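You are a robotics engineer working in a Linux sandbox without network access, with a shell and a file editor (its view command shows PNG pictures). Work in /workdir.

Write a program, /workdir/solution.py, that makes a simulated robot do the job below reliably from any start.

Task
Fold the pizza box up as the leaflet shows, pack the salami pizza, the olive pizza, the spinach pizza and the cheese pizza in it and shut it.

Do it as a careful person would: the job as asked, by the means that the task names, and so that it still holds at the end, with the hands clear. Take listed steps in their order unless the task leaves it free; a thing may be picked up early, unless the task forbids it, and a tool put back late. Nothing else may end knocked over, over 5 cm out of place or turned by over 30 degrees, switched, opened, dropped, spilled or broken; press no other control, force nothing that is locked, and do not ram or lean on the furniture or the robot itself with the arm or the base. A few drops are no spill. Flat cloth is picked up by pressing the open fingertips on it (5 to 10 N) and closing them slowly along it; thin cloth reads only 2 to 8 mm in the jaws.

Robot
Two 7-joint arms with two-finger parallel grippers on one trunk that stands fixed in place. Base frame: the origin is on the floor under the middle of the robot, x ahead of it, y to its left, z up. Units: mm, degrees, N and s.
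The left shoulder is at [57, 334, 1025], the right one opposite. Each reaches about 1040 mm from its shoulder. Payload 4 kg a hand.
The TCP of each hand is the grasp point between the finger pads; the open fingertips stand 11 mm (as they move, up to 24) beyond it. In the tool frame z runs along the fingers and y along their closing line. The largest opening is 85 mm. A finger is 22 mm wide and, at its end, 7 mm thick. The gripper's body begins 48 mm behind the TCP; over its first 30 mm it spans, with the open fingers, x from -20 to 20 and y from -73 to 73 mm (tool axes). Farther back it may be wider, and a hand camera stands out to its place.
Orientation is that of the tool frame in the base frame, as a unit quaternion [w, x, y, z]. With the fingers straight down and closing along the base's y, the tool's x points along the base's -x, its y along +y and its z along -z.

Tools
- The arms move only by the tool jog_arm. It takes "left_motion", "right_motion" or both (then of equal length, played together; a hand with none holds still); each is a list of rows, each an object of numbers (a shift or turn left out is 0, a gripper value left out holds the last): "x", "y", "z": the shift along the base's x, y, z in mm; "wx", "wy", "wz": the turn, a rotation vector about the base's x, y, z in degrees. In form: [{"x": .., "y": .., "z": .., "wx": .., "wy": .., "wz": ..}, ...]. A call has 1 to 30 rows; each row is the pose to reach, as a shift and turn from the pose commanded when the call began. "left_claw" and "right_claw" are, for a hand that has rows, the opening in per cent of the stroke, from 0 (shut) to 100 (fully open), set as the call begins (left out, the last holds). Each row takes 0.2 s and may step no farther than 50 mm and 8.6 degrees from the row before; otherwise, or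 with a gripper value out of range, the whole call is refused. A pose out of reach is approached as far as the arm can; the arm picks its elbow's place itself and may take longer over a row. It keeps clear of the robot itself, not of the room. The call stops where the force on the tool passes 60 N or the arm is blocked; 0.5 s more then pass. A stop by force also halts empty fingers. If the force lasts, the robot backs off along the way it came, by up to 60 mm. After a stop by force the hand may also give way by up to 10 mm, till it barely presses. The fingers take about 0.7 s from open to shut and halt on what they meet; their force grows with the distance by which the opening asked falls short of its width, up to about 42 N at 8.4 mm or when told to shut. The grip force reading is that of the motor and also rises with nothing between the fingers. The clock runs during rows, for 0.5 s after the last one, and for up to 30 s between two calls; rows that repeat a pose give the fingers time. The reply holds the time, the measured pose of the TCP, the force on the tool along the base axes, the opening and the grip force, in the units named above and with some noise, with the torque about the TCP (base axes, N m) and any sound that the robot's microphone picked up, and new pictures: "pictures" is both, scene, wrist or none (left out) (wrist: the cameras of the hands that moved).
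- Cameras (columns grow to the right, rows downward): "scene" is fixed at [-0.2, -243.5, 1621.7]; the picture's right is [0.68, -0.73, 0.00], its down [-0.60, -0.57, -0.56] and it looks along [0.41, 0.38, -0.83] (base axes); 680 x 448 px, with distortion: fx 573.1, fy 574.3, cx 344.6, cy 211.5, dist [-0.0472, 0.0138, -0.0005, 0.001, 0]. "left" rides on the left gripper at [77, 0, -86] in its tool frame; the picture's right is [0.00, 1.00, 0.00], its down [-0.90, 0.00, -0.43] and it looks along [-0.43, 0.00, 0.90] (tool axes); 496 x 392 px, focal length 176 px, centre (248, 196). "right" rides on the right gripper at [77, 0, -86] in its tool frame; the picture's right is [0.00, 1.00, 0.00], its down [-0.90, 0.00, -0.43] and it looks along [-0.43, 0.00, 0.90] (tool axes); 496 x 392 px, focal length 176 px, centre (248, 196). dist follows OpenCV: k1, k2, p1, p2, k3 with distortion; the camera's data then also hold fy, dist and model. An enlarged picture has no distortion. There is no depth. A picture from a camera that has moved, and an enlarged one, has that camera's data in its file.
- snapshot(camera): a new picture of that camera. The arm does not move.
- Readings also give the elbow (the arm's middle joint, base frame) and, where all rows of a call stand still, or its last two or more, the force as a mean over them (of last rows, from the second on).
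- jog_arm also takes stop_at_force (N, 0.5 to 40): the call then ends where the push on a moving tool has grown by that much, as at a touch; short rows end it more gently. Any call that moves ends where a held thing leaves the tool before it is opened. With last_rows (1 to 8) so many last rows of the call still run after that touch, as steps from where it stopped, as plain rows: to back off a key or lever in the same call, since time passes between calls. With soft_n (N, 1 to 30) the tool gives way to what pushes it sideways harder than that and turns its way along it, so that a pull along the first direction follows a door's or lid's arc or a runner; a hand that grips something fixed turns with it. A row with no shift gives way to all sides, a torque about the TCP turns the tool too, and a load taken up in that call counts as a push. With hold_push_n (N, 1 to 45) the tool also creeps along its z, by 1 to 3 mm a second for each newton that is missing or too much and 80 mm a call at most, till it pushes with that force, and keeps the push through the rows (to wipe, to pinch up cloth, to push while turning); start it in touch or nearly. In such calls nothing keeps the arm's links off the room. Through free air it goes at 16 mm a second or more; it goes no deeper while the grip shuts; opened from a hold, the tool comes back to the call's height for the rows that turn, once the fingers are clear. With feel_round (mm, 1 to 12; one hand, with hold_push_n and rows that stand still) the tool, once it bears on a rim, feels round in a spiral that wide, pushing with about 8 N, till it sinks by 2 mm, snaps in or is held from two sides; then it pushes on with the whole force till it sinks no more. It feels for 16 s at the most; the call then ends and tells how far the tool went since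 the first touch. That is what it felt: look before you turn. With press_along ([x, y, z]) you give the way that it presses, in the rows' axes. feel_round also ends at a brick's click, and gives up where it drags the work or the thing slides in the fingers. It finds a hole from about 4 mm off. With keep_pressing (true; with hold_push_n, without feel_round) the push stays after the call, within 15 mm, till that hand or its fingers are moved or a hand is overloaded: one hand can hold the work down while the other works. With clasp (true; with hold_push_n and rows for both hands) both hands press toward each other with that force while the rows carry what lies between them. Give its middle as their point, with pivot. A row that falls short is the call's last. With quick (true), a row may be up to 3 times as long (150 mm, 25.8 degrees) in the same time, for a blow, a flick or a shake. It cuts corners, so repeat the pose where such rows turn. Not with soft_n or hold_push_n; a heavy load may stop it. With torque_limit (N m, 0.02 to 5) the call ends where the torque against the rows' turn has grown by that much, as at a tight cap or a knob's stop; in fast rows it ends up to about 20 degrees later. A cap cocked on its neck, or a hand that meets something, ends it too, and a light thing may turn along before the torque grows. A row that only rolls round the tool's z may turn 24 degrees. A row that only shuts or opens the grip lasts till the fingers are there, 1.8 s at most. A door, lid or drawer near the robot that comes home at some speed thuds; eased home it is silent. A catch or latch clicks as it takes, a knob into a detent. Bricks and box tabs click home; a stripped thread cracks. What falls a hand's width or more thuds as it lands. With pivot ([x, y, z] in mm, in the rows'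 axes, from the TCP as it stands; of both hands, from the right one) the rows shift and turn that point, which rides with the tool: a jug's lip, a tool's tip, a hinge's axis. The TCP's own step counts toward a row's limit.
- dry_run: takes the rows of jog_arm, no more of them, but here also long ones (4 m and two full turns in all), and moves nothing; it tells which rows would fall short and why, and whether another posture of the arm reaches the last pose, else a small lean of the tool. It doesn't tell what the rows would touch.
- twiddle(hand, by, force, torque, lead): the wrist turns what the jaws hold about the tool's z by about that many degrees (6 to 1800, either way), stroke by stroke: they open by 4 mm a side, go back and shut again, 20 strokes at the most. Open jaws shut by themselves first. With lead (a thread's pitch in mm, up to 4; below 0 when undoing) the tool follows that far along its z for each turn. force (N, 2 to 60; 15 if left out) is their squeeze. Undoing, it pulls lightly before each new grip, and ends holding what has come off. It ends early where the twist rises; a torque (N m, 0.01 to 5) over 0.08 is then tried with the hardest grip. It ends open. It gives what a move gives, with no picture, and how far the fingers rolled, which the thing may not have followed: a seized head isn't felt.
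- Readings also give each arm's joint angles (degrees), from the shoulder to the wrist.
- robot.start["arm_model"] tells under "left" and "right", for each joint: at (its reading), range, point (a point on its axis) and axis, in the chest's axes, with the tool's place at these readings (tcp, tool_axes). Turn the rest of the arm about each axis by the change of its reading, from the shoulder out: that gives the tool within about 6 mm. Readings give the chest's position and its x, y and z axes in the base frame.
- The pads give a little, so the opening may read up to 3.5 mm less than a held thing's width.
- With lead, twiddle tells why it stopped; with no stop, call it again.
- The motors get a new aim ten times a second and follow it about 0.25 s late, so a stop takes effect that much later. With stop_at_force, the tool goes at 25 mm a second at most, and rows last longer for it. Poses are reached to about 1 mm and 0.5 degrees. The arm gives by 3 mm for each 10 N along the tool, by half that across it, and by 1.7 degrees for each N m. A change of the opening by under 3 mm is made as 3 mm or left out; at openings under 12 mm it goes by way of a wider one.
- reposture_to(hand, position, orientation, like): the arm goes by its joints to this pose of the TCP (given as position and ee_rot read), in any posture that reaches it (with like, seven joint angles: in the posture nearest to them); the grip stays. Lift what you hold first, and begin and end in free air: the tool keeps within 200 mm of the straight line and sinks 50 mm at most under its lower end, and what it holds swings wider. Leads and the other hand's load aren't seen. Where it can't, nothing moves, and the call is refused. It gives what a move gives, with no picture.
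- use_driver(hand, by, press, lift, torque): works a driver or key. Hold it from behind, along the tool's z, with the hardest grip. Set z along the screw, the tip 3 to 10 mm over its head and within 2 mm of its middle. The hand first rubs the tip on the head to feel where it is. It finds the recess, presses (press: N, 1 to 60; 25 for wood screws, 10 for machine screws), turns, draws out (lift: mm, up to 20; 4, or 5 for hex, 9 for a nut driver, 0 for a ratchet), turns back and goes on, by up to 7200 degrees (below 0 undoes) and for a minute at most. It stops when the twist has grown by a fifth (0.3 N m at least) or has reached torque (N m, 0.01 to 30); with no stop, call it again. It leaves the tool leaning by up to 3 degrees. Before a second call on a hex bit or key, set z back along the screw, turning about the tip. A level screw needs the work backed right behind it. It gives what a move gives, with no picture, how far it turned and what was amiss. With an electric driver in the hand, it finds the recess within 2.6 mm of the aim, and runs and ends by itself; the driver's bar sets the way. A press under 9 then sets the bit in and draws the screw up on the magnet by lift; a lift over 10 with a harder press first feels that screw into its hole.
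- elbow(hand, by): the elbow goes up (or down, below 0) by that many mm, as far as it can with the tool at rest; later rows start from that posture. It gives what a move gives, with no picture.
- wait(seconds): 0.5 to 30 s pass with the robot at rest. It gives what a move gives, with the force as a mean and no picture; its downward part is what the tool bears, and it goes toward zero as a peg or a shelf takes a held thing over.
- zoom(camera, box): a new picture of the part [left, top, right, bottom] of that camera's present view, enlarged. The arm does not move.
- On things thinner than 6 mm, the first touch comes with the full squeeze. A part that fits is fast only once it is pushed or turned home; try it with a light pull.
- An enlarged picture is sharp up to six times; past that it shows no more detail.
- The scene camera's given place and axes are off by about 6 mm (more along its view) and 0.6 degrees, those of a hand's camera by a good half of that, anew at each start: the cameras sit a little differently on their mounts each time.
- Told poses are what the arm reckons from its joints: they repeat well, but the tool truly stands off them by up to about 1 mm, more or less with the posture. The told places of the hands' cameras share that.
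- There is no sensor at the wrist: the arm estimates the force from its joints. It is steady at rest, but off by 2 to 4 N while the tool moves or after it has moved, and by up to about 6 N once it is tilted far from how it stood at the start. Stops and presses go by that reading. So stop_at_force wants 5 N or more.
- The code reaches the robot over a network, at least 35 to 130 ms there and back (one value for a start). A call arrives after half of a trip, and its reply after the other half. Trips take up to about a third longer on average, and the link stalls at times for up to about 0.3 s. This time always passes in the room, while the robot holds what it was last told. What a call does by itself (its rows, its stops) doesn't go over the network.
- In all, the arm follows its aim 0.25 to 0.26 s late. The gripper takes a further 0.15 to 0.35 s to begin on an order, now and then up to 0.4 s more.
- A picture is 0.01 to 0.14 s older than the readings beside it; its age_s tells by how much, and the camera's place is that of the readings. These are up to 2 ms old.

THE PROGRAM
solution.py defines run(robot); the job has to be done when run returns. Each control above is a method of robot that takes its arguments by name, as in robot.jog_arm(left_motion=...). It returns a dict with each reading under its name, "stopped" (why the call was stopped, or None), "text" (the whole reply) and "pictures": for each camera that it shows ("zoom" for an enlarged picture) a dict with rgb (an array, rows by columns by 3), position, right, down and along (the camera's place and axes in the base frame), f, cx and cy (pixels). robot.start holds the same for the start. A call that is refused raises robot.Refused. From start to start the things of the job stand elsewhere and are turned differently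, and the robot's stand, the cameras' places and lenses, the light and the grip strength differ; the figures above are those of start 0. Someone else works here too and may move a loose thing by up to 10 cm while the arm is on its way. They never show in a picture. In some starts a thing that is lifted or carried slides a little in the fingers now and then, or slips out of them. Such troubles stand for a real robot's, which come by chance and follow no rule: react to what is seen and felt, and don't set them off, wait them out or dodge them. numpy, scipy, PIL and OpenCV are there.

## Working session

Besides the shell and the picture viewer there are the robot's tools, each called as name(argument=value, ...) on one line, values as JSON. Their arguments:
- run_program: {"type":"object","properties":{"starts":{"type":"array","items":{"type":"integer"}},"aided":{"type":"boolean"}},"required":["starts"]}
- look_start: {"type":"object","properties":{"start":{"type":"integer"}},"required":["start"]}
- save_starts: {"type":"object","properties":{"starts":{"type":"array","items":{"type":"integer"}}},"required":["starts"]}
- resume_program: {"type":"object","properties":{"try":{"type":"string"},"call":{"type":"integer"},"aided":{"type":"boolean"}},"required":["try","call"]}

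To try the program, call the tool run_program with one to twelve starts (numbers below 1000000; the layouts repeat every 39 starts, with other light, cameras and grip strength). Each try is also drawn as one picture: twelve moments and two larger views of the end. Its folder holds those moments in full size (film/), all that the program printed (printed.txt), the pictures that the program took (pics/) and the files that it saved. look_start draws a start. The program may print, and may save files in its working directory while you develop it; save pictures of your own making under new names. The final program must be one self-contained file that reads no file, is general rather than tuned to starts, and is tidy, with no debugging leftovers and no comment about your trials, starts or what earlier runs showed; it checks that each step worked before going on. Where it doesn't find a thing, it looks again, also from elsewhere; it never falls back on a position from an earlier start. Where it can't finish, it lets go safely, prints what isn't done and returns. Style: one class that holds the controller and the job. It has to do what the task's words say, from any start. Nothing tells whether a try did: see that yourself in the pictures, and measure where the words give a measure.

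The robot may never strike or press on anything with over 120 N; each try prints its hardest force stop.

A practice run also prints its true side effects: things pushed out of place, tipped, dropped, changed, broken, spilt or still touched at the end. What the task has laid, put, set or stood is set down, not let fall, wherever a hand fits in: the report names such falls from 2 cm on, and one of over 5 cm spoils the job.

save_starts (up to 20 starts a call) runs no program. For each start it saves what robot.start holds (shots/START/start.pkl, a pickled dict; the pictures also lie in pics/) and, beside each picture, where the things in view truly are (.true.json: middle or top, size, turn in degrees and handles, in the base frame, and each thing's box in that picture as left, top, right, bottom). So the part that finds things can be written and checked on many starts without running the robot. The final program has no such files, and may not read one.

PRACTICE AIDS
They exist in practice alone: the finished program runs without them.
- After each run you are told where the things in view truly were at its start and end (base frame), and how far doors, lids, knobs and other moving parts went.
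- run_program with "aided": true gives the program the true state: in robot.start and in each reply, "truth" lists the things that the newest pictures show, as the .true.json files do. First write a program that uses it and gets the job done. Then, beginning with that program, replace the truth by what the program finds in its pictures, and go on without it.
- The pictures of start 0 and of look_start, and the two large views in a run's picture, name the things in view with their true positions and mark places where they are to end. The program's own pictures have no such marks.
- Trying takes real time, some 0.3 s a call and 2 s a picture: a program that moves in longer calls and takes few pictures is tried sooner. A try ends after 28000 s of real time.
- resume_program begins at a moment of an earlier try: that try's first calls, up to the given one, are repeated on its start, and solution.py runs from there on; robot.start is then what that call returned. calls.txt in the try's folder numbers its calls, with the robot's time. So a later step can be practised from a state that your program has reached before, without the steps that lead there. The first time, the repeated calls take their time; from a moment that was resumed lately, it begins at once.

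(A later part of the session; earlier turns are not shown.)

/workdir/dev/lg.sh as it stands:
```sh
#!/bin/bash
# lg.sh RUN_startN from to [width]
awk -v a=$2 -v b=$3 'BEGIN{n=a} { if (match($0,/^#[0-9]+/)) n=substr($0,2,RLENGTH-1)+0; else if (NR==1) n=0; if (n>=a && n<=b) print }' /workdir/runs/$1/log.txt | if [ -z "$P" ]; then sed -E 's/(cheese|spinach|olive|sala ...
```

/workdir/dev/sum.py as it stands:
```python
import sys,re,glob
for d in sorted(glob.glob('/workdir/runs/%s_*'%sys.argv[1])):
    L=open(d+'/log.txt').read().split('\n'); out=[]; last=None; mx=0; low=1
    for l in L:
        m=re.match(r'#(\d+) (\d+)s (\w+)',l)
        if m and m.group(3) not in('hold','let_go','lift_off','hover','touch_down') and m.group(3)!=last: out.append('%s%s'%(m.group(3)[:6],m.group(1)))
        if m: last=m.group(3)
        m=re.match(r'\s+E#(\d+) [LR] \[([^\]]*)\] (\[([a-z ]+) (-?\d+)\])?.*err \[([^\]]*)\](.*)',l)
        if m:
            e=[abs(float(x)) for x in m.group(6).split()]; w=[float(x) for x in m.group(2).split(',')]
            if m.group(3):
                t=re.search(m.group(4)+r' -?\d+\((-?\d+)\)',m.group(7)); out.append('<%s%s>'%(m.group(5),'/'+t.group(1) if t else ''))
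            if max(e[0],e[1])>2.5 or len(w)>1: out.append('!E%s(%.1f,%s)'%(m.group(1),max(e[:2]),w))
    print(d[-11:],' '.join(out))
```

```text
truly, at the start (base frame, mm): pizza box middle [461.0, 225.0, 741.0], turned -8.0 degrees; salami pizza middle [584.0, -38.0, 760.0], turned 95.0 degrees; pizza box inside top [461.0, 226.0, 743.0], turned -8.0 degrees; olive pizza middle [596.0, -121.0, 760.0], turned 97.0 degrees; spinach pizza middle [471.0, -53.0, 760.0], turned 99.0 degrees; cheese pizza middle [483.0, -136.0, 760.0], turned 101.0 degrees; pizza box right side middle [576.0, 209.0, 741.0], turned to 0.0 degrees (shut 90.0, open 0.0); pizza box back wall middle [477.0, 344.0, 741.0], turned to -0.0 degrees (shut 90.0, open 0.0); pizza box front wall middle [445.0, 105.0, 741.0], turned to -0.0 degrees (shut 90.0, open 0.0); serving board middle [534.0, -87.0, 745.0], turned 98.0 degrees; pizza box right back ear middle [591.0, 329.0, 741.0], turned to 0.0 degrees (shut 90.0, open 0.0); pizza box left side middle [346.0, 240.0, 741.0], turned to 0.0 degrees (shut 90.0, open 0.0); pizza box right front ear middle [559.0, 88.0, 741.0], turned to -0.0 degrees (shut 90.0, open 0.0); pizza box wall top middle [441.0, 78.0, 741.0], turned to -0.0 degrees (shut 90.0, open 0.0); pizza box inner wall middle [438.0, 51.0, 741.0], turned to 0.0 degrees (shut 90.0, open 0.0); pizza box left back ear middle [362.0, 359.0, 741.0], turned to 0.0 degrees (shut 90.0, open 0.0)
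truly, at the end (base frame, mm): pizza box middle [427.0, 120.0, 741.0], turned 1.0 degrees; salami pizza middle [390.0, 161.0, 753.0], turned 2.0 degrees; pizza box inside top [427.0, 121.0, 743.0], turned 1.0 degrees; olive pizza middle [463.0, 163.0, 753.0], turned 1.0 degrees; pizza box wall top middle [429.0, 26.0, 790.0], turned to 87.9 degrees (shut 90.0, open 0.0); pizza box front wall middle [429.0, 23.0, 766.0], turned to 89.4 degrees (shut 90.0, open 0.0); pizza box inner wall middle [429.0, 30.0, 766.0], turned to 91.3 degrees (shut 90.0, open 0.0); pizza box lid flap middle [429.0, 35.0, 763.0], turned to 85.3 degrees (shut 90.0, open 0.0); pizza box left side middle [335.0, 118.0, 766.0], turned to 89.6 degrees (shut 90.0, open 0.0); pizza box left lid wing middle [342.0, 122.0, 767.0], turned to 98.3 degrees (shut 90.0, open 0.0); pizza box lid middle [427.0, 127.0, 786.0], turned to 94.4 degrees (shut 90.0, open 0.0); serving board middle [534.0, -87.0, 745.0], turned 98.0 degrees; pizza box right lid wing middle [512.0, 126.0, 767.0], turned to 94.0 degrees (shut 90.0, open 0.0); pizza box back wall middle [424.0, 217.0, 766.0], turned to 87.7 degrees (shut 90.0, open 0.0); pizza box left back ear middle [360.0, 211.0, 766.0], turned to 91.1 degrees (shut 90.0, open 0.0); pizza box right side middle [518.0, 122.0, 766.0], turned to 89.6 degrees (shut 90.0, open 0.0)
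truly, parts that move: pizza box right side turns from 90 (shut) to 0 (open) degrees: 0 at the start, 0 to 140 on the way, 89.6 at the end; pizza box back wall turns from 90 (shut) to 0 (open) degrees: -0 at the start, -0.5 to 90.6 on the way, 87.7 at the end; pizza box front wall turns from 90 (shut) to 0 (open) degrees: -0 at the start, -0 to 90.6 on the way, 89.4 at the end; pizza box right back ear turns from 90 (shut) to 0 (open) degrees: 0 at the start, -11.4 to 172 on the way, 92.1 at the end; pizza box left side turns from 90 (shut) to 0 (open) degrees: 0 at the start, 0 to 143.8 on the way, 89.6 at the end; pizza box right front ear turns from 90 (shut) to 0 (open) degrees: -0 at the start, -11.4 to 172 on the way, 89.6 at the end; pizza box wall top turns from 90 (shut) to 0 (open) degrees: -0 at the start, -0.1 to 89.4 on the way, 87.9 at the end; pizza box inner wall turns from 90 (shut) to 0 (open) degrees: 0 at the start, 0 to 122.1 on the way, 91.3 at the end
Done: the box is folded, packed and shut.

start 225: the program ran to its end; ended at 834 s after 524 calls; force stops 0; side effects: none; picture: runs/056_start225/film.png
truly, at the start (base frame, mm): pizza box middle [510.0, 59.0, 741.0], turned 5.0 degrees; salami pizza middle [515.0, -274.0, 760.0], turned -91.0 degrees; pizza box inside top [510.0, 61.0, 743.0], turned 5.0 degrees; olive pizza middle [511.0, -191.0, 760.0], turned -89.0 degrees; spinach pizza middle [629.0, -270.0, 760.0], turned -87.0 degrees; cheese pizza middle [625.0, -186.0, 760.0], turned -85.0 degrees; serving board middle [570.0, -230.0, 745.0], turned -88.0 degrees; green shaker lid middle [770.0, -200.0, 820.0], turned -90.0 degrees; pizza box inner wall middle [526.0, -115.0, 741.0], turned to 0.0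 degrees (shut 90.0, open 0.0); pizza box left side middle [395.0, 49.0, 741.0], turned to 0.0 degrees (shut 90.0, open 0.0); oregano shaker middle [770.0, -200.0, 776.0], turned -90.0 degrees; pizza box wall top middle [523.0, -88.0, 741.0], turned to -0.0 degrees (shut 90.0, open 0.0); pizza box back wall middle [500.0, 180.0, 741.0], turned to -0.0 degrees (shut 90.0, open 0.0); pizza box left back ear middle [385.0, 169.0, 741.0], turned to 0.0 degrees (shut 90.0, open 0.0); pizza box front wall middle [521.0, -61.0, 741.0], turned to -0.0 degrees (shut 90.0, open 0.0); pizza box left front ear middle [406.0, -73.0, 741.0], turned to -0.0 degrees (shut 90.0, open 0.0)
truly, at the end (base frame, mm): pizza box middle [480.0, 69.0, 741.0], turned 2.0 degrees; pizza box inside top [480.0, 71.0, 743.0], turned 2.0 degrees; olive pizza middle [513.0, 113.0, 753.0], turned -178.0 degrees; spinach pizza middle [442.0, 33.0, 753.0], turned -178.0 degrees; cheese pizza middle [515.0, 35.0, 753.0], turned -178.0 degrees; pizza box wall top middle [483.0, -25.0, 790.0], turned to 88.9 degrees (shut 90.0, open 0.0); pizza box front wall middle [483.0, -28.0, 766.0], turned to 89.4 degrees (shut 90.0, open 0.0); pizza box inner wall middle [483.0, -21.0, 766.0], turned to 90.3 degrees (shut 90.0, open 0.0); pizza box lid flap middle [482.0, -16.0, 763.0], turned to 85.6 degrees (shut 90.0, open 0.0); pizza box left side middle [388.0, 66.0, 766.0], turned to 89.7 degrees (shut 90.0, open 0.0); pizza box left lid wing middle [396.0, 71.0, 767.0], turned to 99.1 degrees (shut 90.0, open 0.0); pizza box lid middle [480.0, 76.0, 786.0], turned to 94.2 degrees (shut 90.0, open 0.0); pizza box right lid wing middle [564.0, 76.0, 767.0], turned to 97.4 degrees (shut 90.0, open 0.0);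 serving board middle [570.0, -230.0, 745.0], turned -88.0 degrees; pizza box left back ear middle [413.0, 159.0, 766.0], turned to 92.5 degrees (shut 90.0, open 0.0); pizza box right side middle [572.0, 71.0, 766.0], turned to 89.7 degrees (shut 90.0, open 0.0)
truly, parts that move: pizza box inner wall turns from 90 (shut) to 0 (open) degrees: 0 at the start, 0 to 121.8 on the way, 90.3 at the end; pizza box left side turns from 90 (shut) to 0 (open) degrees: 0 at the start, 0 to 146.9 on the way, 89.7 at the end; pizza box wall top turns from 90 (shut) to 0 (open) degrees: -0 at the start, -0 to 90.5 on the way, 88.9 at the end; pizza box back wall turns from 90 (shut) to 0 (open) degrees: -0 at the start, -1 to 90.7 on the way, 88.1 at the end; pizza box left back ear turns from 90 (shut) to 0 (open) degrees: 0 at the start, -28.8 to 172 on the way, 92.5 at the end; pizza box front wall turns from 90 (shut) to 0 (open) degrees: -0 at the start, -0 to 90.5 on the way, 89.4 at the end; pizza box left front ear turns from 90 (shut) to 0 (open) degrees: -0 at the start, -28.9 to 172 on the way, 89.6 at the end; pizza box left lid wing turns from 90 (shut) to 0 (open) degrees: 0 at the start, 0 to 172 on the way, 99.1 at the end
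Done: the box is folded, packed and shut.

start 226: the program ran to its end; ended at 896 s after 542 calls; force stops 0; side effects: none; picture: runs/056_start226/film.png
truly, at the start (base frame, mm): pizza box middle [532.0, 136.0, 741.0], turned 18.0 degrees; salami pizza middle [486.0, -240.0, 760.0], turned -90.0 degrees; pizza box inside top [532.0, 138.0, 743.0], turned 18.0 degrees; olive pizza middle [482.0, -156.0, 760.0], turned -88.0 degrees; spinach pizza middle [599.0, -235.0, 760.0], turned -86.0 degrees; cheese pizza middle [596.0, -151.0, 760.0], turned -84.0 degrees; pizza box front wall middle [569.0, 21.0, 741.0], turned to -0.0 degrees (shut 90.0, open 0.0); pizza box left side middle [422.0, 101.0, 741.0], turned to 0.0 degrees (shut 90.0, open 0.0); pizza box right side middle [643.0, 171.0, 741.0], turned to 0.0 degrees (shut 90.0, open 0.0); pizza box back wall middle [496.0, 251.0, 741.0], turned to -0.0 degrees (shut 90.0, open 0.0); pizza box wall top middle [577.0, -5.0, 741.0], turned to -0.0 degrees (shut 90.0, open 0.0); pizza box left front ear middle [459.0, -16.0, 741.0], turned to -0.0 degrees (shut 90.0, open 0.0); pizza box inner wall middle [585.0, -31.0, 741.0], turned to 0.0 degrees (shut 90.0, open 0.0); pizza box right front ear middle [680.0, 54.0, 741.0], turned to -0.0 degrees (shut 90.0, open 0.0); pizza box left back ear middle [386.0, 216.0, 741.0], turned to 0.0 degrees (shut 90.0, open 0.0); pizza box right back ear middle [606.0, 285.0, 741.0], turned to 0.0 degrees (shut 90.0, open 0.0)
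truly, at the end (base frame, mm): pizza box middle [480.0, 91.0, 741.0], turned 2.0 degrees; pizza box inside top [480.0, 93.0, 743.0], turned 2.0 degrees; cheese pizza middle [516.0, 57.0, 753.0], turned -178.0 degrees; pizza box wall top middle [484.0, -2.0, 790.0], turned to 88.6 degrees (shut 90.0, open 0.0); pizza box front wall middle [484.0, -6.0, 766.0], turned to 89.4 degrees (shut 90.0, open 0.0); pizza box inner wall middle [484.0, 2.0, 766.0], turned to 90.6 degrees (shut 90.0, open 0.0); pizza box lid flap middle [483.0, 6.0, 763.0], turned to 85.7 degrees (shut 90.0, open 0.0); pizza box left side middle [388.0, 88.0, 766.0], turned to 89.7 degrees (shut 90.0, open 0.0); pizza box left lid wing middle [396.0, 92.0, 767.0], turned to 97.9 degrees (shut 90.0, open 0.0); pizza box lid middle [480.0, 98.0, 786.0], turned to 94.1 degrees (shut 90.0, open 0.0); serving board middle [541.0, -196.0, 745.0], turned -87.0 degrees; pizza box right lid wing middle [565.0, 99.0, 767.0], turned to 96.5 degrees (shut 90.0, open 0.0); pizza box left back ear middle [412.0, 180.0, 766.0], turned to 93.4 degrees (shut 90.0, open 0.0); pizza box back wall middle [476.0, 189.0, 766.0], turned to 87.9 degrees (shut 90.0, open 0.0); pizza box right side middle [572.0, 95.0, 766.0], turned to 89.6 degrees (shut 90.0, open 0.0); pizza box right back ear middle [541.0, 186.0, 766.0], turned to 91.9 degrees (shut 90.0, open 0.0)
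truly, parts that move: pizza box front wall turns from 90 (shut) to 0 (open) degrees: -0 at the start, -0.1 to 90.6 on the way, 89.4 at the end; pizza box left side turns from 90 (shut) to 0 (open) degrees: 0 at the start, 0 to 143.1 on the way, 89.7 at the end; pizza box right side turns from 90 (shut) to 0 (open) degrees: 0 at the start, 0 to 141 on the way, 89.6 at the end; pizza box back wall turns from 90 (shut) to 0 (open) degrees: -0 at the start, -1.3 to 90.7 on the way, 87.9 at the end; pizza box wall top turns from 90 (shut) to 0 (open) degrees: -0 at the start, -0 to 90.1 on the way, 88.6 at the end; pizza box left front ear turns from 90 (shut) to 0 (open) degrees: -0 at the start, -19.6 to 172 on the way, 89.6 at the end; pizza box inner wall turns from 90 (shut) to 0 (open) degrees: 0 at the start, 0 to 132.2 on the way, 90.6 at the end; pizza box right front ear turns from 90 (shut) to 0 (open) degrees: -0 at the start, -13.6 to 171.5 on the way, 89.6 at the end
Done: the box is folded, packed and shut.
```

```bash
cd /workdir && cp -r src src_056; for d in runs/056_*; do echo "${d:9}: $(grep -c 'H#.*None' $d/log.txt) lost; seeks $(grep -c 'P#' $d/log.txt); mis $(grep -c '(!' $d/log.txt) $(grep -h 'Could not\|REFUSED' $d/log.txt | head -3) $(grep -h LID $d/log.txt | tr -d '\n') retries $(grep -c 'lift_edge' $d/log.txt)"; done; python3 dev/sum.py 056 | grep -o '^.\{12\}\|!E[0-9]*([0-9.]*,\[[^]]*\])' | tr '\n' ' ' | sed 's/_start/\n/g' | cut -c1-260
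```

```text
start210: 0 lost; seeks 4; mis 0     LID True retries 36
start213: 0 lost; seeks 4; mis 0     LID True retries 36
start214: 0 lost; seeks 4; mis 0     LID True retries 36
start215: 0 lost; seeks 4; mis 0     LID True retries 36
start216: 0 lost; seeks 4; mis 0     LID True retries 36
start217: 0 lost; seeks 5; mis 0     LID True retries 42
start218: 0 lost; seeks 4; mis 0     LID True retries 36
start220: 0 lost; seeks 5; mis 0     LID True retries 54
start221: 0 lost; seeks 4; mis 0     LID True retries 36
start224: 0 lost; seeks 4; mis 0     LID True retries 36
start225: 0 lost; seeks 4; mis 0     LID True retries 42
start226: 0 lost; seeks 5; mis 0     LID True retries 36
56
210  !E497(0.4,[0.99, 0.0, 0.24, 0.7]) !E514(0.7,[0.8, 0.97, 0.73, 0.74]) 56
213  !E492(1.4,[1.0, 0.0, 0.26, 0.0]) !E509(0.7,[0.82, 0.97, 0.72, 0.75]) 56
214  !E498(1.0,[1.0, 0.0, 0.0, 0.78]) !E515(1.1,[0.83, 0.99, 0.8, 0.77]) 56
215  !E60(3.1,[0.98]) !E71(4.3,[1.0]) !E149(2.8,[0.99]) !E152(2.8,[0.99]) !E160(2.8,[0.99]) !E211(2.7,[0.99]) !E283(3.8,[0.79]) !E295(3.6,[0.85]) !E306(3.6,[0.81]) !E312(3.4,[1.0]) !E365(3.5,[0.9]) !E399(3.7,[0.93]) !E443(2.9,[0.97]) !E475(2.9,[0.97]) !E478(2.
216  !E72(3.3,[0.89]) !E145(2.2,[0.0, 0.0, 0.0, 0.0, 1.0]) !E153(3.5,[1.0]) !E216(3.2,[0.97]) !E300(3.7,[0.83]) !E311(3.5,[0.8]) !E317(2.9,[0.98]) !E371(2.9,[0.95]) !E405(3.1,[0.9]) !E485(2.9,[0.99, 0.0, 0.0, 0.79]) !E502(2.0,[0.8, 0.95, 0.74, 0.74]) 56
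217  !E527(0.4,[0.97, 0.0, 0.0, 0.0]) !E544(0.3,[0.84, 1.0, 0.81, 0.78]) 56
218  !E479(1.4,[0.95, 0.0, 0.31, 0.73]) !E496(0.7,[0.8, 0.98, 0.72, 0.73]) 56
220  !E528(1.0,[1.0, 0.0, 0.28, 0.0]) !E545(0.9,[0.78, 0.97, 0.72, 0.72]) 56
221  !E480(0.6,[0.99, 0.0, 0.27, 0.76]) !E497(1.0,[0.81, 0.97, 0.75, 0.74]) 56
224  !E480(1.1,[1.0, 0.0, 0.27, 0.74]) !E497(1.2,[0.81, 0.98, 0.75, 0.73]) 56
225  !E84(3.2,[0.86]) !E157(1.7,[0.0, 0.0, 0.0, 0.0, 0.99]) !E507(1.6,[1.0, 0.0, 0.0, 0.77]) !E524(1.4,[0.79, 0.97, 0.77, 0.72]) 56
226  !E525(0.8,[1.0, 0.0, 0.33, 0.8]) !E542(0.9,[0.8, 0.97, 0.73, 0.75]) 
```

```bash
cd /workdir && cat src/e_track.py src/f_fold.py
```

```text
    # ---------------------------------------------------------------- following the box

    def angle(self, name):
        return self.estimate[FOLD[name]]

    def shaped(self, angles):
        """The estimate with some panels at other angles."""
        estimate = self.estimate.copy()
        estimate[[FOLD[name] for name in angles]] = list(angles.values())
        return estimate

    def expect(self, angles):
        """Notes the angles at which panels should now stand."""
        self.estimate = self.shaped(angles)

    def likeliest_angle(self, views, estimate, name):
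        """The angle of a panel at which the box's silhouette covers the most card and the least table."""
        trial, expected = estimate.copy(), estimate[FOLD[name]]
        angles, scores = np.r_[expected, np.arange(0, 121, 4)], []
        for angle in angles:
            trial[FOLD[name]] = angle
            scores.append(sum(np.sum(view["kind"] * self.draw(view, trial)) for view in views))
        return angles[np.argmax(scores - 2 * np.abs(angles - expected))]

    def track(self, views, estimate, worked):
        """Fits the box near an estimate. Gives the fit and its worth: zero if it is not well fixed."""
        spread = self.spread()
        for name in PANELS:
            spread[FOLD[name]] = 12 if name in worked else 4 if estimate[FOLD[name]] > 5 else 0
        fitted = self.fit(views, estimate, spread)[0]
        estimate = np.r_[fitted[:4], estimate[4:]]
        for name in worked:
            estimate[FOLD[name]] = self.likeliest_angle(views, estimate, name)
            spread[FOLD[name]] = 4
        fitted, errors, share = self.fit(views, estimate, spread, (5, 3, 3))
        kept = [X, Y, YAW] + [FOLD[name] for name in worked]
        estimate[kept] = fitted[kept]
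        return estimate, share * (max(errors[X], errors[Y], 2 * errors[YAW]) < 1.2)

    def locate(self, hand, *worked, also=None, shapes=()):
        """Finds the box anew, and the angles of the worked panels, from where a hand is and maybe a second stance.

        Shapes are sets of angles that the box may have taken instead of the expected ones. Gives the last view.
        """
        views, guesses = [], [self.estimate] + [self.shaped(angles) for angles in shapes]
        if also is not None:
            views = self.look(hand)
            self.move(hand, also)
        start = self.aim[hand].copy()
        for offset in ((0, 0, 0), (0, 0, 70), (-40, -70 * WORK_LEAN[hand], 110)):
            if any(offset):
                self.move(hand, start + (*offset, 0, 0, 0))
            views = views[-1:] + self.look(hand)
            fits = [self.track(views, guess, worked) for guess in guesses]
            if max(worth for _, worth in fits) < 0.65:
                fits += [self.track(views, found, worked)
                         for guess in guesses for found in self.search(views, guess, 120, 30)]
            estimate, worth = max(fits, key=lambda fit: fit[1])
            if worth >= 0.5:
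                self.estimate = estimate
                return views[-1]
        raise RuntimeError("the box was lost from sight")

    def holds(self, hand, spot):
        return self.holder == hand and np.hypot(*(self.in_box(self.stance(hand))[:2] - spot)) < 28

    def hold(self, hand, spot, other, against=(0, 0), force=42, lean=30):
        """Has one hand pin the card at a spot and takes the other to a place, yaw and lean in the box frame."""
        if self.holds(hand, spot):
            self.move(OTHER[hand], self.at(*other))
            return
        self.let_go()
        for _ in range(4):
            self.move_both({hand: [self.resting(hand, spot, 110, lean)], OTHER[hand]: [self.at(*other)]}, {hand: 20})
            self.locate(hand)
            if self.angle("back wall") < 5 and self.misplaced(38, 9):
                self.place_box()
                continue
            self.move(hand, self.resting(hand, spot, 110, lean), self.resting(hand, spot, 60, lean))
            self.move(hand, self.resting(hand, spot, -8, lean), step=5, stop_at_force=8)
            if abs(self.stance(hand)[2] - self.resting(hand, spot, CARD, lean)[2]) < 4:
                self.press(hand, force, (*np.multiply(against, 0.35), -1), keep_pressing=True)
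                self.holder = hand
                return
            self.shift(hand, (0, 0, 90))
        raise RuntimeError("the card could not be held down")

    def let_go(self):
        if self.holder:
            hand, self.holder = self.holder, None
            self.shift(hand, (0, 0, 32), (0, 0, 32), (0, 0, 115))
            self.settle(hand)

    # ---------------------------------------------------------------- folding

    def lift_edge(self, hand, crease, out, length, yaw, lean, start, to, force):
        """Presses a pad against a flat panel's cut edge and carries the edge up round its crease."""
        lean = np.array(lean) - 5.5 * out

        def pad(distance, w):
            return self.by_corner(self.at(*(crease + out * distance), w, yaw, lean), 60, 30, out)

        self.move(hand, pad(length + 6, 80), pad(length + 6, 80), opening=60)
        self.move(hand, pad(length + 6, 20), pad(length + 6, 5))
        self.move(hand, pad(length + 6, -5), step=1, stop_at_force=6)
        self.press(hand, force, (*-out, -0.15), rows=8)
        if (self.in_box(self.stance(hand)) - self.in_box(pad(length, 0)))[:2] @ out < -11:
            self.shift(hand, (0, 0, 15), (0, 0, 60))
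            return
        arc = start + np.degrees(np.cumsum([1.5, 1.5, 2, 2, 3, 3, 4, 4, 5] + [6] * 10) / length)
        arc = [length * (self.direction(angle) - self.direction(start)) for angle in (*arc[arc < to - 2], to, to)]
        self.shift(hand, *[(*(out * distance), w) for distance, w in arc])
        clear = out * (14 - arc[-1][0])
        self.shift(hand, (*(out * 12), 0), (*clear, 0), (*clear, 50))

    def bend_over(self, hand, crease, out, length, yaw, lean, to, force, dwell):
        """Pushes a raised panel well past upright with the shut fingers, so that its crease sets."""
        floor = 2 + 11 * np.sin(np.radians(np.hypot(*lean)))

        def tip(distance, w):
            return self.at(*(crease + out * distance), max(w, floor), yaw, lean)

        self.move(hand, tip(length + 15, 80), tip(length + 15, 80), opening=0)
        way = [tip(length + 15, 12), tip(length + 15, 2)]
        for angle in np.r_[15, np.arange(25, to - 4, 12), to, to]:
            cos, sin = self.direction(angle)
            if angle <= 90:
                way.append(tip(length * cos + 1.5 * sin + 10.5, length * sin - 13.5))
            else:
                bulge = np.interp(angle, [120, 135], [1, 0])
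                way.append(tip((length - 8) * cos + 1.5 * sin + 6.5 + 6 * bulge,
                               1.5 + (length - 8) * sin - 1.5 * cos - 8 * bulge))
        self.move(hand, *way)
        if force:
            self.press(hand, force)
            self.wait(dwell)
        self.move(hand, tip(-5, 38), tip(35, 45), tip(38, 85))

    def fold(self, name, hand, along, lean, spot, to, least, rest, force=0, dwell=0):
        """Folds a panel up with one hand while the other pins the card at the spot."""
        _, crease, out, outline = PANELS[name]
        out = np.array(out)
        crease = crease + along * np.abs(out[::-1])
        length = np.max((np.array(outline) - crease) @ out)
        yaw = WORK_YAW[hand] if out[0] else 180
        panel = (hand, crease, out, length, yaw, (0, lean * WORK_LEAN[hand]))
        bends, lowest = 0, 15
        for attempt in range(10):
            self.hold(OTHER[hand], spot, (*(crease - out * 25), 110, *panel[4:]), out)
            self.locate(hand, name, also=self.at(*(crease + out * 55), 110, *panel[4:]))
            if not self.holds(OTHER[hand], spot):
                continue
            if self.angle(name) >= least - 2 * max(bends - 1, 0):
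                self.expect({name: min(self.angle(name), rest + 3)})
                return
            if self.angle(name) < lowest:
                self.lift_edge(*panel, self.angle(name), 52, (15, 13, 17)[attempt % 3])
                self.expect({name: 22})
                lowest = 15
            else:
                self.bend_over(*panel, to + 3 * bends, force and force + 3 * bends, dwell)
                self.expect({name: rest})
                bends, lowest = bends + 1, 22
        raise RuntimeError("the %s would not stand" % name)

    def tuck_ear(self, name, hand, lean, spot):
        """Sweeps an ear inward with one finger and pinches it against its side wall."""
        across = 1 if name.startswith("far") else -1
        along = PANELS[name][2][1]
        lean = lean * WORK_LEAN[hand]

        def jaws(inner, v, opening, w=16):
            return self.at(across * (inner + opening / 2), along * v + np.tan(np.radians(lean)) * (16 - w),
                           w - self.shortening(opening), WORK_YAW[hand], (0, lean))

        sweep = []
        for angle in range(0, 140, 15):
            cos, sin = self.direction(angle)
            sweep.append((91.5 - 30 * sin + 1.5 * cos + 12.5 * np.clip((100 - angle) / 20, 0, 1),
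                          93.2 + 30 * cos + 1.5 * sin + 11 * np.clip(angle / 10, -1, 1)))
        for attempt in range(6):
            self.hold(OTHER[hand], spot, (across * 25, along * 85, 110, WORK_YAW[hand], (0, lean)))
            self.locate(hand, PANELS[name][0], name)
            if not self.holds(OTHER[hand], spot):
                continue
            if attempt and self.angle(name) > 60:
                self.expect({name: 95})
                return
            self.move(hand, jaws(131, 112, 10, 75), jaws(131, 112, 10, 75), opening=10)
            self.move(hand, jaws(131, 112, 10), jaws(118, 112, 10), jaws(*sweep[0], 10), step=25)
            self.move(hand, *[jaws(*point, 42) for point in sweep[:1] + sweep], jaws(69, 79, 42), step=20, opening=42)
            self.move(hand, *[jaws(85.5, 78, 6)] * 8, opening=6)
            self.move(hand, *[jaws(79.5, 78, 18)] * 3, jaws(79.5, 78, 18, 75), opening=18)
            self.expect({name: 95})
        raise RuntimeError("the %s would not stay in" % name)

    def lift_front(self, spot):
        """Raises the inner wall off the table, so that a finger fits under it."""
        for attempt in range(5):
            self.hold("left", spot, (0, -210, 110, 0), (0, -1))
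            self.locate("right", "inner wall")
            if not self.holds("left", spot):
                continue
            if self.angle("inner wall") > 18:
                return
            self.lift_edge("right", np.array([0, -148]), np.array([0, -1]), 49, 0, (0, 0), 0, 66, (15, 13, 17)[attempt % 3])
            self.expect({"inner wall": 32})
        raise RuntimeError("the front wall could not be lifted")

    def roll_front(self):
        """Pushes the front wall up and rolls the inner wall over it. Ends with the fingers astride both."""

        def finger(v, w, offset, lean=0):
            return self.by_corner(self.at(-45, v - 96.6, w + 1.5, 0, (0, lean)), 42, offset, (0, 1))

        way = [finger(-116, 20, 28), finger(-112, 1.5, 28)]
        for wall, bend in ((0, 20), (2, 35), (5, 50), (10, 65), (20, 70), (35, 72), (50, 75)):
            cos, sin = self.direction(wall + bend)
            v, w = MIRROR * (48.1 * self.direction(wall) + 6.6 * self.direction(wall + bend / 5))
            if wall + bend <= 90:
                way.append(finger(v - 46 * cos - 1.5 * sin - 5, max(w + 46 * sin - 13, 1), 28))
            else:
                bulge = np.interp(wall + bend, [120, 135], [1, 0])
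                way.append(finger(v - 39 * cos - 1.5 * sin - 6 * bulge, w + 39 * sin - 1.5 * cos - 8 * bulge, 28))
        for v, w, lean in ((-6, 75, 10), (10, 73, 18), (22, 68, 24), (29, 61, 26), (32, 54, 26),
                           (33, 46, 24), (33, 38, 18), (32, 30, 10), (31, 24, 3)):
            way += [finger(v, w, 21, lean)] * 2
        self.move("right", finger(-116, 60, 28), finger(-116, 60, 28), opening=42)
        self.move("right", *way)
        self.move("right", *[self.at(-45, -87.6, w, 0) for w in (20, 14, 14, 14, 8, 6, 6)], opening=26)
        self.move("right", *[self.at(-45, -92.6, 6, 0)] * 3, opening=14)

    def latch_front(self):
        """Presses the wall's top down while the other hand guides the tabs over their slots."""
        self.let_go()
        top = [self.at(60, v, w, 270, (-20, 0)) for v, w in ((-40, 110), (-92, 85), (-92, 62))]
        self.move("left", *top, opening=0)
        self.clicks = 0
        for attempt in range(4):
            self.press("left", 25)
            self.press("left", 45, (0, 0.1, -1), rows=10, keep_pressing=True)
            for opening in (0, 13):
                self.move("right", *[self.at(-45, -93.3, 6, 0)] * 4, opening=opening)
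            if self.clicks:
                break
            self.shift("left", (0, 0, 25), (0, 0, 25))
            self.settle("left")
            self.move("left", self.at(45, -92 - 3 * (-1) ** attempt, 62, 270, (-20, 0)))
        self.shift("left", (0, 0, 25), (0, 0, 25), (0, 40, 70))
        self.settle("left")
        self.move("left", self.resting("left", DRAG_SPOTS["left"], 130), opening=20)
        self.move("right", *[self.at(-45, -93.3, 6, 0)] * 3, self.at(-45, -93.3, 75, 0),
                  self.at(-20, -60, 130, 0, (0, 15)), opening=34)

    def fold_front(self):
        """Steps 4 and 5 of the leaflet: the front wall, and the inner wall with its tabs."""
        self.lift_front((0, 35))
        self.roll_front()
        self.latch_front()
        self.expect({"near side": 89.5, "far side": 89.5, "near front ear": 90, "far front ear": 90,
                     "front wall": 90, "wall top": 90, "inner wall": 90})
        self.locate("right", "front wall")
        if self.angle("front wall") < 80:
            raise RuntimeError("the front wall did not latch")

    @staticmethod
    def on_lid(wall, crease, along, inward):
        """The (v, w) of a place along the lid and inward of it, at these angles of back wall and lid crease."""
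        way = PizzaBoxJob.direction(wall + crease)
        return (96.6, 1.5) + 48.1 * PizzaBoxJob.direction(wall) + along * way + inward * MIRROR * way[::-1]

    def raise_lid(self):
        """Step 7 of the leaflet: lifts the lid by a wing, then pushes it upright till the back crease sets."""

        def on_wing(wall, inward=16):
            return self.at(87.4 - 0.14 * inward, *self.on_lid(wall, 0, 125, inward), 270, (8, wall - 35))

        def behind(wall):
            return self.at(0, *self.on_lid(wall, 0, 183.3, -1.5) + (11, -22), 270)

        for _ in range(7):
            wall = self.angle("back wall")
            self.hold("right", (0, -35), (60, 300, 130 + 3 * wall, 270, (0, -15)), force=25, lean=35)
            self.locate("left", "back wall", also=self.at(-20, 170, 130 + 3 * wall, 270, (0, -15)))
            wall = self.angle("back wall")
            if not self.holds("right", (0, -35)):
                continue
            if wall > 28:
                self.move("left", self.at(0, 330, 280, 270, (0, -15)))
                self.let_go()
                return
            if wall < 9:
                self.move("left", on_wing(wall, 90), on_wing(wall, 90), on_wing(wall), opening=34)
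                self.move("left", *[on_wing(wall)] * 3, opening=0)
                self.move("left", *map(on_wing, (10, 20, 30, 40, 52, 45, 35, 25, 15, 15)), step=20)
                self.move("left", *[on_wing(15)] * 3, on_wing(15, 90), opening=34)
                self.expect({"back wall": 14})
            else:
                self.move("left", self.at(0, 385, 170, 270), self.at(0, 365, 25, 270), opening=0)
                self.move("left", *map(behind, np.linspace(wall, 99, 15)), step=25)
                self.wait(15)
                self.move("left", *map(behind, range(90, 39, -10)), self.at(0, 330, 260, 270), step=25)
                self.expect({"back wall": 40})
        raise RuntimeError("the lid could not be raised")
```

```bash
cd /workdir && python3 dev/sum.py 056 | grep "start220\|start217\|start225" | sed -E 's/ (see_pi|pick|descen|lift|set_in|releas|in_slo|lower|shut_l|tuck|lid_is)[0-9]+//g; s/ !E[0-9]*\([0-9.]*,\[[^]]*\]\)//g' | cut -c1-800; grep -h "calib" runs/056_start21[56]/log.txt runs/056_start220/log.txt| cut -c1-250; cat src/d_survey.py
```

```text
56_start217 take_p1 find_b6 survey10 slide22 slide34 slide46 fold58 <1> lift_e61 fold70 <25> bend_o73 fold81 <85> fold95 <-3/0> lift_e98 fold107 <15> lift_e110 fold119 <25> bend_o122 fold130 <84> <85> tuck_e136 <83> <86> tuck_e147 <84> <84> tuck_e166 <85> <83> tuck_e177 <83> <7/0> lift_e196 <33/31> roll_f205 latch_213 <90> slide231 slide242 fold255 <1> lift_e258 fold267 <23> bend_o270 fold278 <100/96> fold284 <-2> lift_e287 fold296 <28> bend_o299 fold305 <58> fold319 <0> lift_e322 fold331 <22> bend_o334 fold342 <116/99> raise_356 <0> raise_366 <11> raise_376 <39/12>
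56_start220 take_p1 find_b6 survey10 slide22 fold35 <0> lift_e38 fold47 <24/22> bend_o50 fold58 <86> fold72 <0> lift_e75 fold84 <12> lift_e87 fold96 <26> bend_o99 fold107 <84> <86> tuck_e113 <85> <87> tuck_e124 <84> <85> tuck_e143 <85> <84> tuck_e154 <82> <6/0> lift_e173 <34/29> roll_f182 latch_189 <89> slide208 slide220 fold233 <0> lift_e236 fold245 <21> bend_o248 fold256 <95> fold262 <-0> lift_e265 fold274 <25> bend_o277 fold283 <58> fold297 <1> lift_e300 fold309 <0> lift_e312 fold321 <5/0> lift_e324 fold333 <23> bend_o336 fold344 <109/99> raise_358 <0> raise_368 <11> raise_378 <39/12>
56_start225 take_p1 find_b6 survey10 slide22 slide34 fold47 <1> lift_e50 fold59 <1> lift_e62 fold71 <22> bend_o74 fold82 <87> fold96 <0> lift_e99 fold108 <27> bend_o111 fold119 <84> <86> tuck_e125 <84> <87> tuck_e144 <78> tuck_e155 <78> <85> <84> tuck_e169 <83> <4/0> lift_e187 <35> roll_f196 latch_202 <90> slide221 slide233 fold246 <-1> lift_e249 fold258 <22> bend_o261 fold269 <114/102> fold275 <-1> lift_e278 fold287 <27> bend_o290 fold296 <57> fold310 <0> lift_e313 fold322 <27> bend_o325 fold333 <121/99> raise_347 <-0> raise_357 <11> raise_367 <39/12>
   E#17 calib True L[-0.3 -5.5  5.5  0.3 -0.3  0.3] R[ 0.2  3.3 -0.6  0.1 -0.  -0. ] [487.2 270.9 735.8   3.2] err [ 1.2 -1.1 -4.2  0.2] 
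   E#21 calib True L[-0.5 -2.7  2.7  0.1 -0.3  0.3] R[ 0.6  5.4 -4.3  0.   0.  -0. ] [487.1 271.2 739.4   3.2] err [ 1.1 -0.8 -0.6  0.2] 
   E#17 calib True L[-2.1  0.3  7.1  0.1 -0.1 -0. ] R[ 5.1  5.   9.9 -0.4  0.   0.2] [426.4 186.5 736.9  19.8] err [ 1.4 -0.5 -3.1 -0.2] 
   E#21 calib True L[-2.1  2.3  4.7  0.  -0.1 -0. ] R[ 5.2  6.9  7.1 -0.5  0.   0.2] [426.2 186.6 739.8  19.8] err [ 1.2 -0.4 -0.2 -0.2] 
   E#17 calib True L[ 0.3 -2.7  2.2  0.1 -0.2  0.3] R[-0.8  0.2 -2.9 -0.  -0.3  0. ] [366.1 293.2 739.    5.6] err [ 0.1  0.2 -1.  -0.4] 
   E#21 calib True L[-0.1 -1.4  1.5  0.  -0.2  0.3] R[-1.   0.7 -4.1 -0.1 -0.3  0. ] [365.9 293.3 740.1   5.6] err [-0.1 -0.7  0.1 -0.4] 
    # ---------------------------------------------------------------- finding and placing the blank

    def spread(self, pose=(20, 20, 0, 6), mounts=False):
        """How far each entry of the estimate is expected to be off; zero holds it fixed."""
        spread = np.zeros(len(self.estimate))
        spread[:4] = pose
        for hand in HANDS if mounts else ():
            spread[MOUNT[hand]] = 4, 4, 4, 0.4, 0.4, 0.4
        return spread

    def find_blank(self):
        """Looks for the blank from above, from one place after another."""
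        for offset in ((0, 0, 0), (70, -120, 80), (20, 120, 80)):
            self.move_both({hand: [np.add(stance, (*offset, 0, 0, 0))] for hand, (stance, _) in POSTURES.items()},
                           {hand: 85 for hand in HANDS})
            views = self.look(*HANDS)
            for level in (740, 700, 780):
                self.estimate[:4] = 440, 180, level, 0
                guesses = self.search(views, self.estimate, 220, 42)
                estimate, _, share = max((self.fit(views, guess, self.spread((30, 30, 30, 10), mounts=True))
                                          for guess in guesses), key=lambda result: result[2])
                if share > 0.5:
                    self.estimate = estimate
                    return views
        raise RuntimeError("the blank was not found")

    def calibrate(self, views, table=None):
        """Fits both cameras' mounting errors and the blank's pose to views from several sides."""
        prior = self.estimate.copy()
        prior[MOUNT["left"].start:] = 0
        if table is not None:
            prior[Z] = table
        spread = self.spread((30, 30, 30 if table is None else 0.1, 10), mounts=True)
        self.estimate = self.fit(views, prior, spread, (14, 9, 5, 3, 3))[0]
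        still = self.spread((1e-3, 1e-3, 0, 1e-3))
        return all(self.fit([view], self.estimate, still, (3,))[2] > 0.45 for view in views)

    def survey(self):
        """Finds the blank, calibrates the cameras on it and feels the table's height."""
        for _ in range(4):
            above = self.find_blank()
            self.move_both({"left": [self.at(-60, 230, 190, 160)], "right": [self.at(-30, -120, 150, 0)]})
            views = above + self.look(*HANDS)
            self.hover()
            views += self.look(*HANDS)
            if not self.calibrate(views):
                continue
            table = self.touch_down()
            if self.calibrate(views, table):
                return above
            self.lift_off()
        raise RuntimeError("the blank did not keep still for the cameras")

    def resting(self, hand, spot, w=CARD, lean=30):
        """The stance in which a hand bears on the card at a spot, leaning in from its own side."""
        return self.by_corner(self.at(*spot, w, WORK_YAW[hand], (0, lean * WORK_LEAN[hand])), 20)

    def hover(self):
        self.move_both({hand: [self.resting(hand, spot, 130)] for hand, spot in DRAG_SPOTS.items()},
                       {hand: 20 for hand in HANDS})

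    def touch_down(self):
        """Sets both hands on the card, ready to slide it. Gives the table's height as felt."""
        self.move_both({hand: [self.resting(hand, spot, 60)] for hand, spot in DRAG_SPOTS.items()})
        for hand, spot in DRAG_SPOTS.items():
            if not self.move(hand, self.resting(hand, spot, -15), step=5, stop_at_force=8):
                raise RuntimeError("no card was felt under the %s hand" % hand)
        self.move_both({hand: [self.aim[hand]] * 4 for hand in HANDS}, hold_push_n=22, press_along=[0, 0, -1])
        return self.estimate[Z] + 0.3 + np.mean([self.stance(hand)[2] - self.resting(hand, spot)[2]
                                                 for hand, spot in DRAG_SPOTS.items()])

    def lift_off(self):
        self.move_both({hand: [self.aim[hand] + (0, 0, rise, 0, 0, 0) for rise in (25, 25, 130)] for hand in HANDS})

    def free_table(self, views, xs, ys):
        """For a grid on the table: in how many views a cell is seen, and in how many it is bare."""
        grid = np.stack(np.meshgrid(xs, ys, [self.estimate[Z]], indexing="ij"), -1)[:, :, 0]
        seen = bare = 0
        for view in views:
            pixels = self.project(view, grid, self.estimate)[0]
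            box = cv2.dilate(self.draw(view, self.estimate), np.ones((7, 7), np.uint8)) > 0
            clear = self.sample((view["free"] & ~box).astype(np.float32), pixels) > 0.99
            seen, bare = seen + clear, bare + (clear & (self.sample(view["kind"], pixels) < -0.5))
        return seen, bare

    def choose_place(self, views):
        """Where the blank is to be folded: square to the table's near edge and clear of the board."""
        x, y = self.estimate[:2]
        xs = np.arange(x - 340, x - 60, 2.0)
        seen, bare = self.free_table(views, xs, np.arange(y - 450, y + 450, 4.0))
        table, floor = (seen > 0) & (bare == seen), bare < seen
        votes = [np.minimum(table[i:i + 6].mean(0), floor[i - 6:i].mean(0)).sum() for i in range(6, len(xs) - 6)]
        if max(votes) < 30:
            raise RuntimeError("the table's edge was not found")
        x = xs[6 + np.argmax(votes)] + 158
        ys = np.arange(y - 400, y - 120, 2.0)
        seen, bare = self.free_table(views, np.arange(x - 110, x + 110, 3.0), ys)
        taken = ((seen > 0) & (bare == 0)).sum(0) > 5
        self.board = x, ys[taken].max() if taken.any() else y - 285
        self.place = x, self.board[Y] + 285

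    def misplaced(self, distance, angle):
        return np.hypot(*(self.estimate[:2] - self.place)) > distance or abs(self.estimate[YAW]) > angle

    def place_box(self, touching=False):
        """Slides the box till it lies at its place, square to the robot."""
        for attempt in range(5):
            if attempt or not touching:
                self.hover()
                self.locate("left")
                self.touch_down()
            self.slide(*self.place)
            self.locate("left")
            if not self.misplaced(9 + 2 * attempt, 2 + attempt / 2):
                return
        raise RuntimeError("the box would not slide into place")

    def slide(self, x, y):
        """Drags the box with both hands. They aim past the goal, since arms and pads give."""
        start = self.estimate[:4].copy()
        change = np.array([x, y, start[Z], 0]) - start
        change[:2] *= 1.04 + 6 / max(np.hypot(*change[:2]), 6)
        change[YAW] *= 1.25 + 3 / max(abs(change[YAW]), 1)
        held = {hand: (self.in_box(self.aim[hand]), self.aim[hand][3] - start[YAW],
                       self.aim[hand][4:] @ self.turn()[:2, :2]) for hand in HANDS}
        ways = {hand: [] for hand in HANDS}
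        for share in np.linspace(0, 1, 9)[1:]:
            self.estimate[:4] = start + change * share
            if change[Y] > 0:
                self.estimate[Y] = start[Y] + change[Y] * min(2 * share, 1)
            for hand, (place, yaw, lean) in held.items():
                ways[hand].append(self.at(*place, yaw, lean))
        self.move_both({hand: way + way[-1:] for hand, way in ways.items()}, step=10)
        self.estimate[[X, Y, YAW]] = x, y, 0
        self.lift_off()
```

```bash
cd /workdir && for s in 215 216; do grep -h "E#" runs/056_start$s/log.txt | sed -E 's/ +/ /g' | awk '{h=$2; i=index($0,"err ["); s=substr($0,i+5); split(s,a,"]"); printf "%s%s:%s | ", substr($1,3),h,a[1]}' | sed -E 's/: /:/g' | cut -c1-1500; echo; echo; done; P=1 dev/lg.sh 056_start220 298 322 150 | grep -v "^ T:" | head -24
```

```text
17calib:1.2 -1.1 -4.2 0.2 | 21calib:1.1 -0.8 -0.6 0.2 | 25L:1.6 1.1 -0.6 0.2 | 28L:1.8 1.3 -0.6 0.2 | 37L:2.3 0.2 -0.6 0.2 | 40L:1.5 -1.2 -0.6 0.2 | 48R:1.9 -2.5 -0.6 0.  | 60R:0.6 -3.1 -0.6 0.1 | 71R:1.7 -4.3 -0.6 -0.1 | 77R:1.5 -2.1 -0.6 -0.  | 85L:0.8 0.8 -0.6 0.2 | 97L:1.5 0.4 -0.6 0.6 | 108L:0.1 0.9 -0.6 0.4 | 111L:1.3 0.5 -0.6 0.5 | 119L:1.3 -0.8 -0.6 0.3 | 122L:1.9 -0.7 -0.6 0.3 | 130L:1.2 -0.5 -0.6 0.1 | 136L:1.6 0.7 -0.6 0.2 | 141R:1.2 -2.4 -0.6 -0.1 | 149R:1.6 -2.8 -0.6 -0.1 | 152R:1.2 -2.8 -0.6 -0.  | 160R:1. -2.8 -0.6 -0.  | 165L:1. 0.3 -0.6 0.2 | 170R:1.4 0.6 -0.6 -0.  | 179R:1.3 0.9 -0.6 -0.2 | 197R:1.6 1.6 -0.6 0.3 | 200L:1.7 0.9 -0.6 0.4 | 208L:2.1 1.1 -0.6 0.7 | 211R:1.1 -2.7 -0.6 0.3 | 219L:1.7 -0.6 -0.6 0.2 | 231L:1.5 0.1 -0.6 0.6 | 242L:1.8 0.1 -0.6 0.6 | 248L:0.5 -0.4 -0.6 0.6 | 260L:1.1 0.3 -0.6 0.8 | 269L:1.3 -0.2 -0.6 0.8 | 275L:1.6 -0.5 -0.6 0.4 | 283R:0.7 -3.8 -0.6 0.  | 295R:0.6 -3.6 -0.6 0.3 | 306R:0.5 -3.6 -0.6 -0.  | 312R:1.3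 -3.4 -0.6 -0.4 | 320L:2.1 -0.6 -0.6 -0.1 | 330L:2.4 -1.7 -0.6 0.2 | 340L:2.4 0.6 -0.6 0.  | 365R:1.2 -3.5 -0.6 -0.3 | 377R:1. -2.5 -0.6 -0.3 | 399R:1.2 -3.7 -0.6 -0.2 | 411R:1. -2.5 -0.6 -0.3 | 443R:1.1 -2.9 -0.6 -0.3 | 475R:1. -2.9 -0.6 -0.3 | 478R:0.7 -2.8 -0.6 -0.3 | 495R:1.7 -2.8 -0.6 -0.4 | 


17calib:1.4 -0.5 -3.1 -0.2 | 21calib:1.2 -0.4 -0.2 -0.2 | 26L:1. 0.7 -0.2 0.4 | 29L:1.6 1.1 -0.2 0.4 | 38L:1.1 0.9 -0.2 -0.3 | 41L:1.2 0.2 -0.2 -0.4 | 49R:2.3 -1.1 -0.2 -0.2 | 61R:1.7 -1. -0.2 -0.1 | 72R:3.3 -3.2 -0.2 -0.4 | 78R:1.1 -2.3 -0.2 0.7 | 86L:0.3 1.7 -0.2 -0.4 | 98L:0.5 1.2 -0.2 0.  | 109L:-0.7 0.3 -0.2 -0.3 | 112L:0.6 0.8 -0.2 -0.1 | 120L:0.6 0.1 -0.2 -0.3 | 123L:0.3 0.2 -0.2 -0.5 | 131L:0.5 0. -0.2 -0.4 | 137L:0.2 0.6 -0.2 -0.3 | 145R:1.2 -2.2 -0.2 -0.4 | 153R:1. -3.5 -0.2 -0.3 | 156R:0.7 -2.1 -0.2 -0.3 | 164R:1. -2.1 -0.2 -0.3 | 170L:0.3 0.3 -0.2 -0.3 | 175R:1.4 0.1 -0.2 -0.3 | 184R:1.5 1.2 -0.2 0.6 | 202R:1.9 2.2 -0.2 -0.1 | 205L:0.6 1.3 -0.2 -0.2 | 213L:1.2 0.3 -0.2 -0.2 | 216R:2.2 -3.2 -0.2 -0.2 | 224L:0.3 0.9 -0.2 0.5 | 236L:0.8 0.5 -0.2 -0.2 | 247L:0.7 0.5 -0.2 -0.2 | 253L:1.1 1. -0.2 -0.1 | 265L:0.9 1.3 -0.2 -0.1 | 274L:1.2 0.4 -0.2 -0.  | 280L:0.2 -0.3 -0.2 0.4 | 288R:1.5 -2.5 -0.2 0.4 | 300R:1.6 -3.7 -0.2 0.6 | 311R:1.7 -3.5 -0.2 0.3 | 317R:1.6 -2.9 -0.2 -0.1 | 325L:1.7 -0.1 -0.2 -0.1 | 335L:0.7 -0.3 -0.2 0.1 | 345L:0. 0.6 -0.2 0.  | 371R:1.9 -2.9 -0.2 -0.2 | 383R:1.6 -1.5 -0.2 -0.1 | 405R:2. -3.1 -0.2 -0.  | 417R:1.6 -1.4 -0.2 -0.2 | 450R:1.6 -1.6 -0.2 -0.1 | 482R:1.7 -1.7 -0.2 -0.1 | 485R:1.1 -2.9 -0.2 -0.1 | 502R:1.6 -2. -0.2 0.2 | 


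#300 485s lift_edge R [-103.2 226.4 82.4 -89.8 5.1 25.] F[-3.6] o59.5 g0 
#301 487s lift_edge R [-104.1 226.6 7.5 -89.7 4.9 25.1] F[-3. 1. -1.3] o59.5 g0 
#302 490s lift_edge R [-103.9 226. 2.9 -89.7 4.9 25.1] F[-2.8] o59.5 g0 stopped in row 10 (right hand): touch
#303 492s lift_edge R [-96.6 227.1 2.4 -89.6 4.3 24.9] F[-13.5 -3. 4.5] o60.8 g6 
#304 496s lift_edge R [-70.3 226.1 30.3 -90. 5.4 24.8] F[-3.] o59.5 g0 
#305 497s lift_edge R [-99.9 225.9 79.5 -90. 5.4 24.8] F[-2.2] o59.5 g0 
#306 499s hold R [-52.1 214.4 107.1 -90.1 1. 25.1] F[-2.9] o59.5 g0 
#309 501s fold R [-141.5 214.5 109.2 -90.4 0.3 24.8] F[-1.1] o59.5 g0 
 E#311 R [0.84] [near wing 0] [383.1 149.9 740.1 -1.] err [0.1 -1.1] near back ear 95(91), far back ear 95(92), wall top 90(88)
#312 504s lift_edge R [-103. 227.4 82.3 -90.2 5.4 24.9] F[-2.6] o59.5 g0 
#313 506s lift_edge R [-102.7 227.6 8.5 -90.2 5.4 24.9] F[-2.8] o59.5 g0 
#314 508s lift_edge R [-102.6 226.9 2.7 -90.3 5.2 25.] F[-3.1 0.2 1.2] o59.5 g0 stopped in row 10 (right hand): touch
#315 510s lift_edge R [-96.6 228. 2.3 -89.8 4.3 25.] F[-12. -1.1 2.4] o60.8 g5 
#316 513s lift_edge R [-72.2 227.1 31.8 -90.1 5.3 25.] F[-2.6 0.2 -2.5] o59.5 g0 
#317 515s lift_edge R [-101.6 227.5 81.2 -90.1 5.3 25.] F[-3.] o59.5 g0 
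#318 517s hold R [-54.1 214.7 108.1 -90.2 0.8 25.] F[-2.1] o59.5 g0 
#321 519s fold R [-142.2 215.2 110.7 -90. 0.2 25.2] F[-2.6] o59.5 g0 
 E#323 R [0.86] [near wing 5] [383. 149.5 740.1 -1.] err [0. -1.5] near back ear 95(91), far back ear 95(92), wall top 90(88), near wing 5(0)
```

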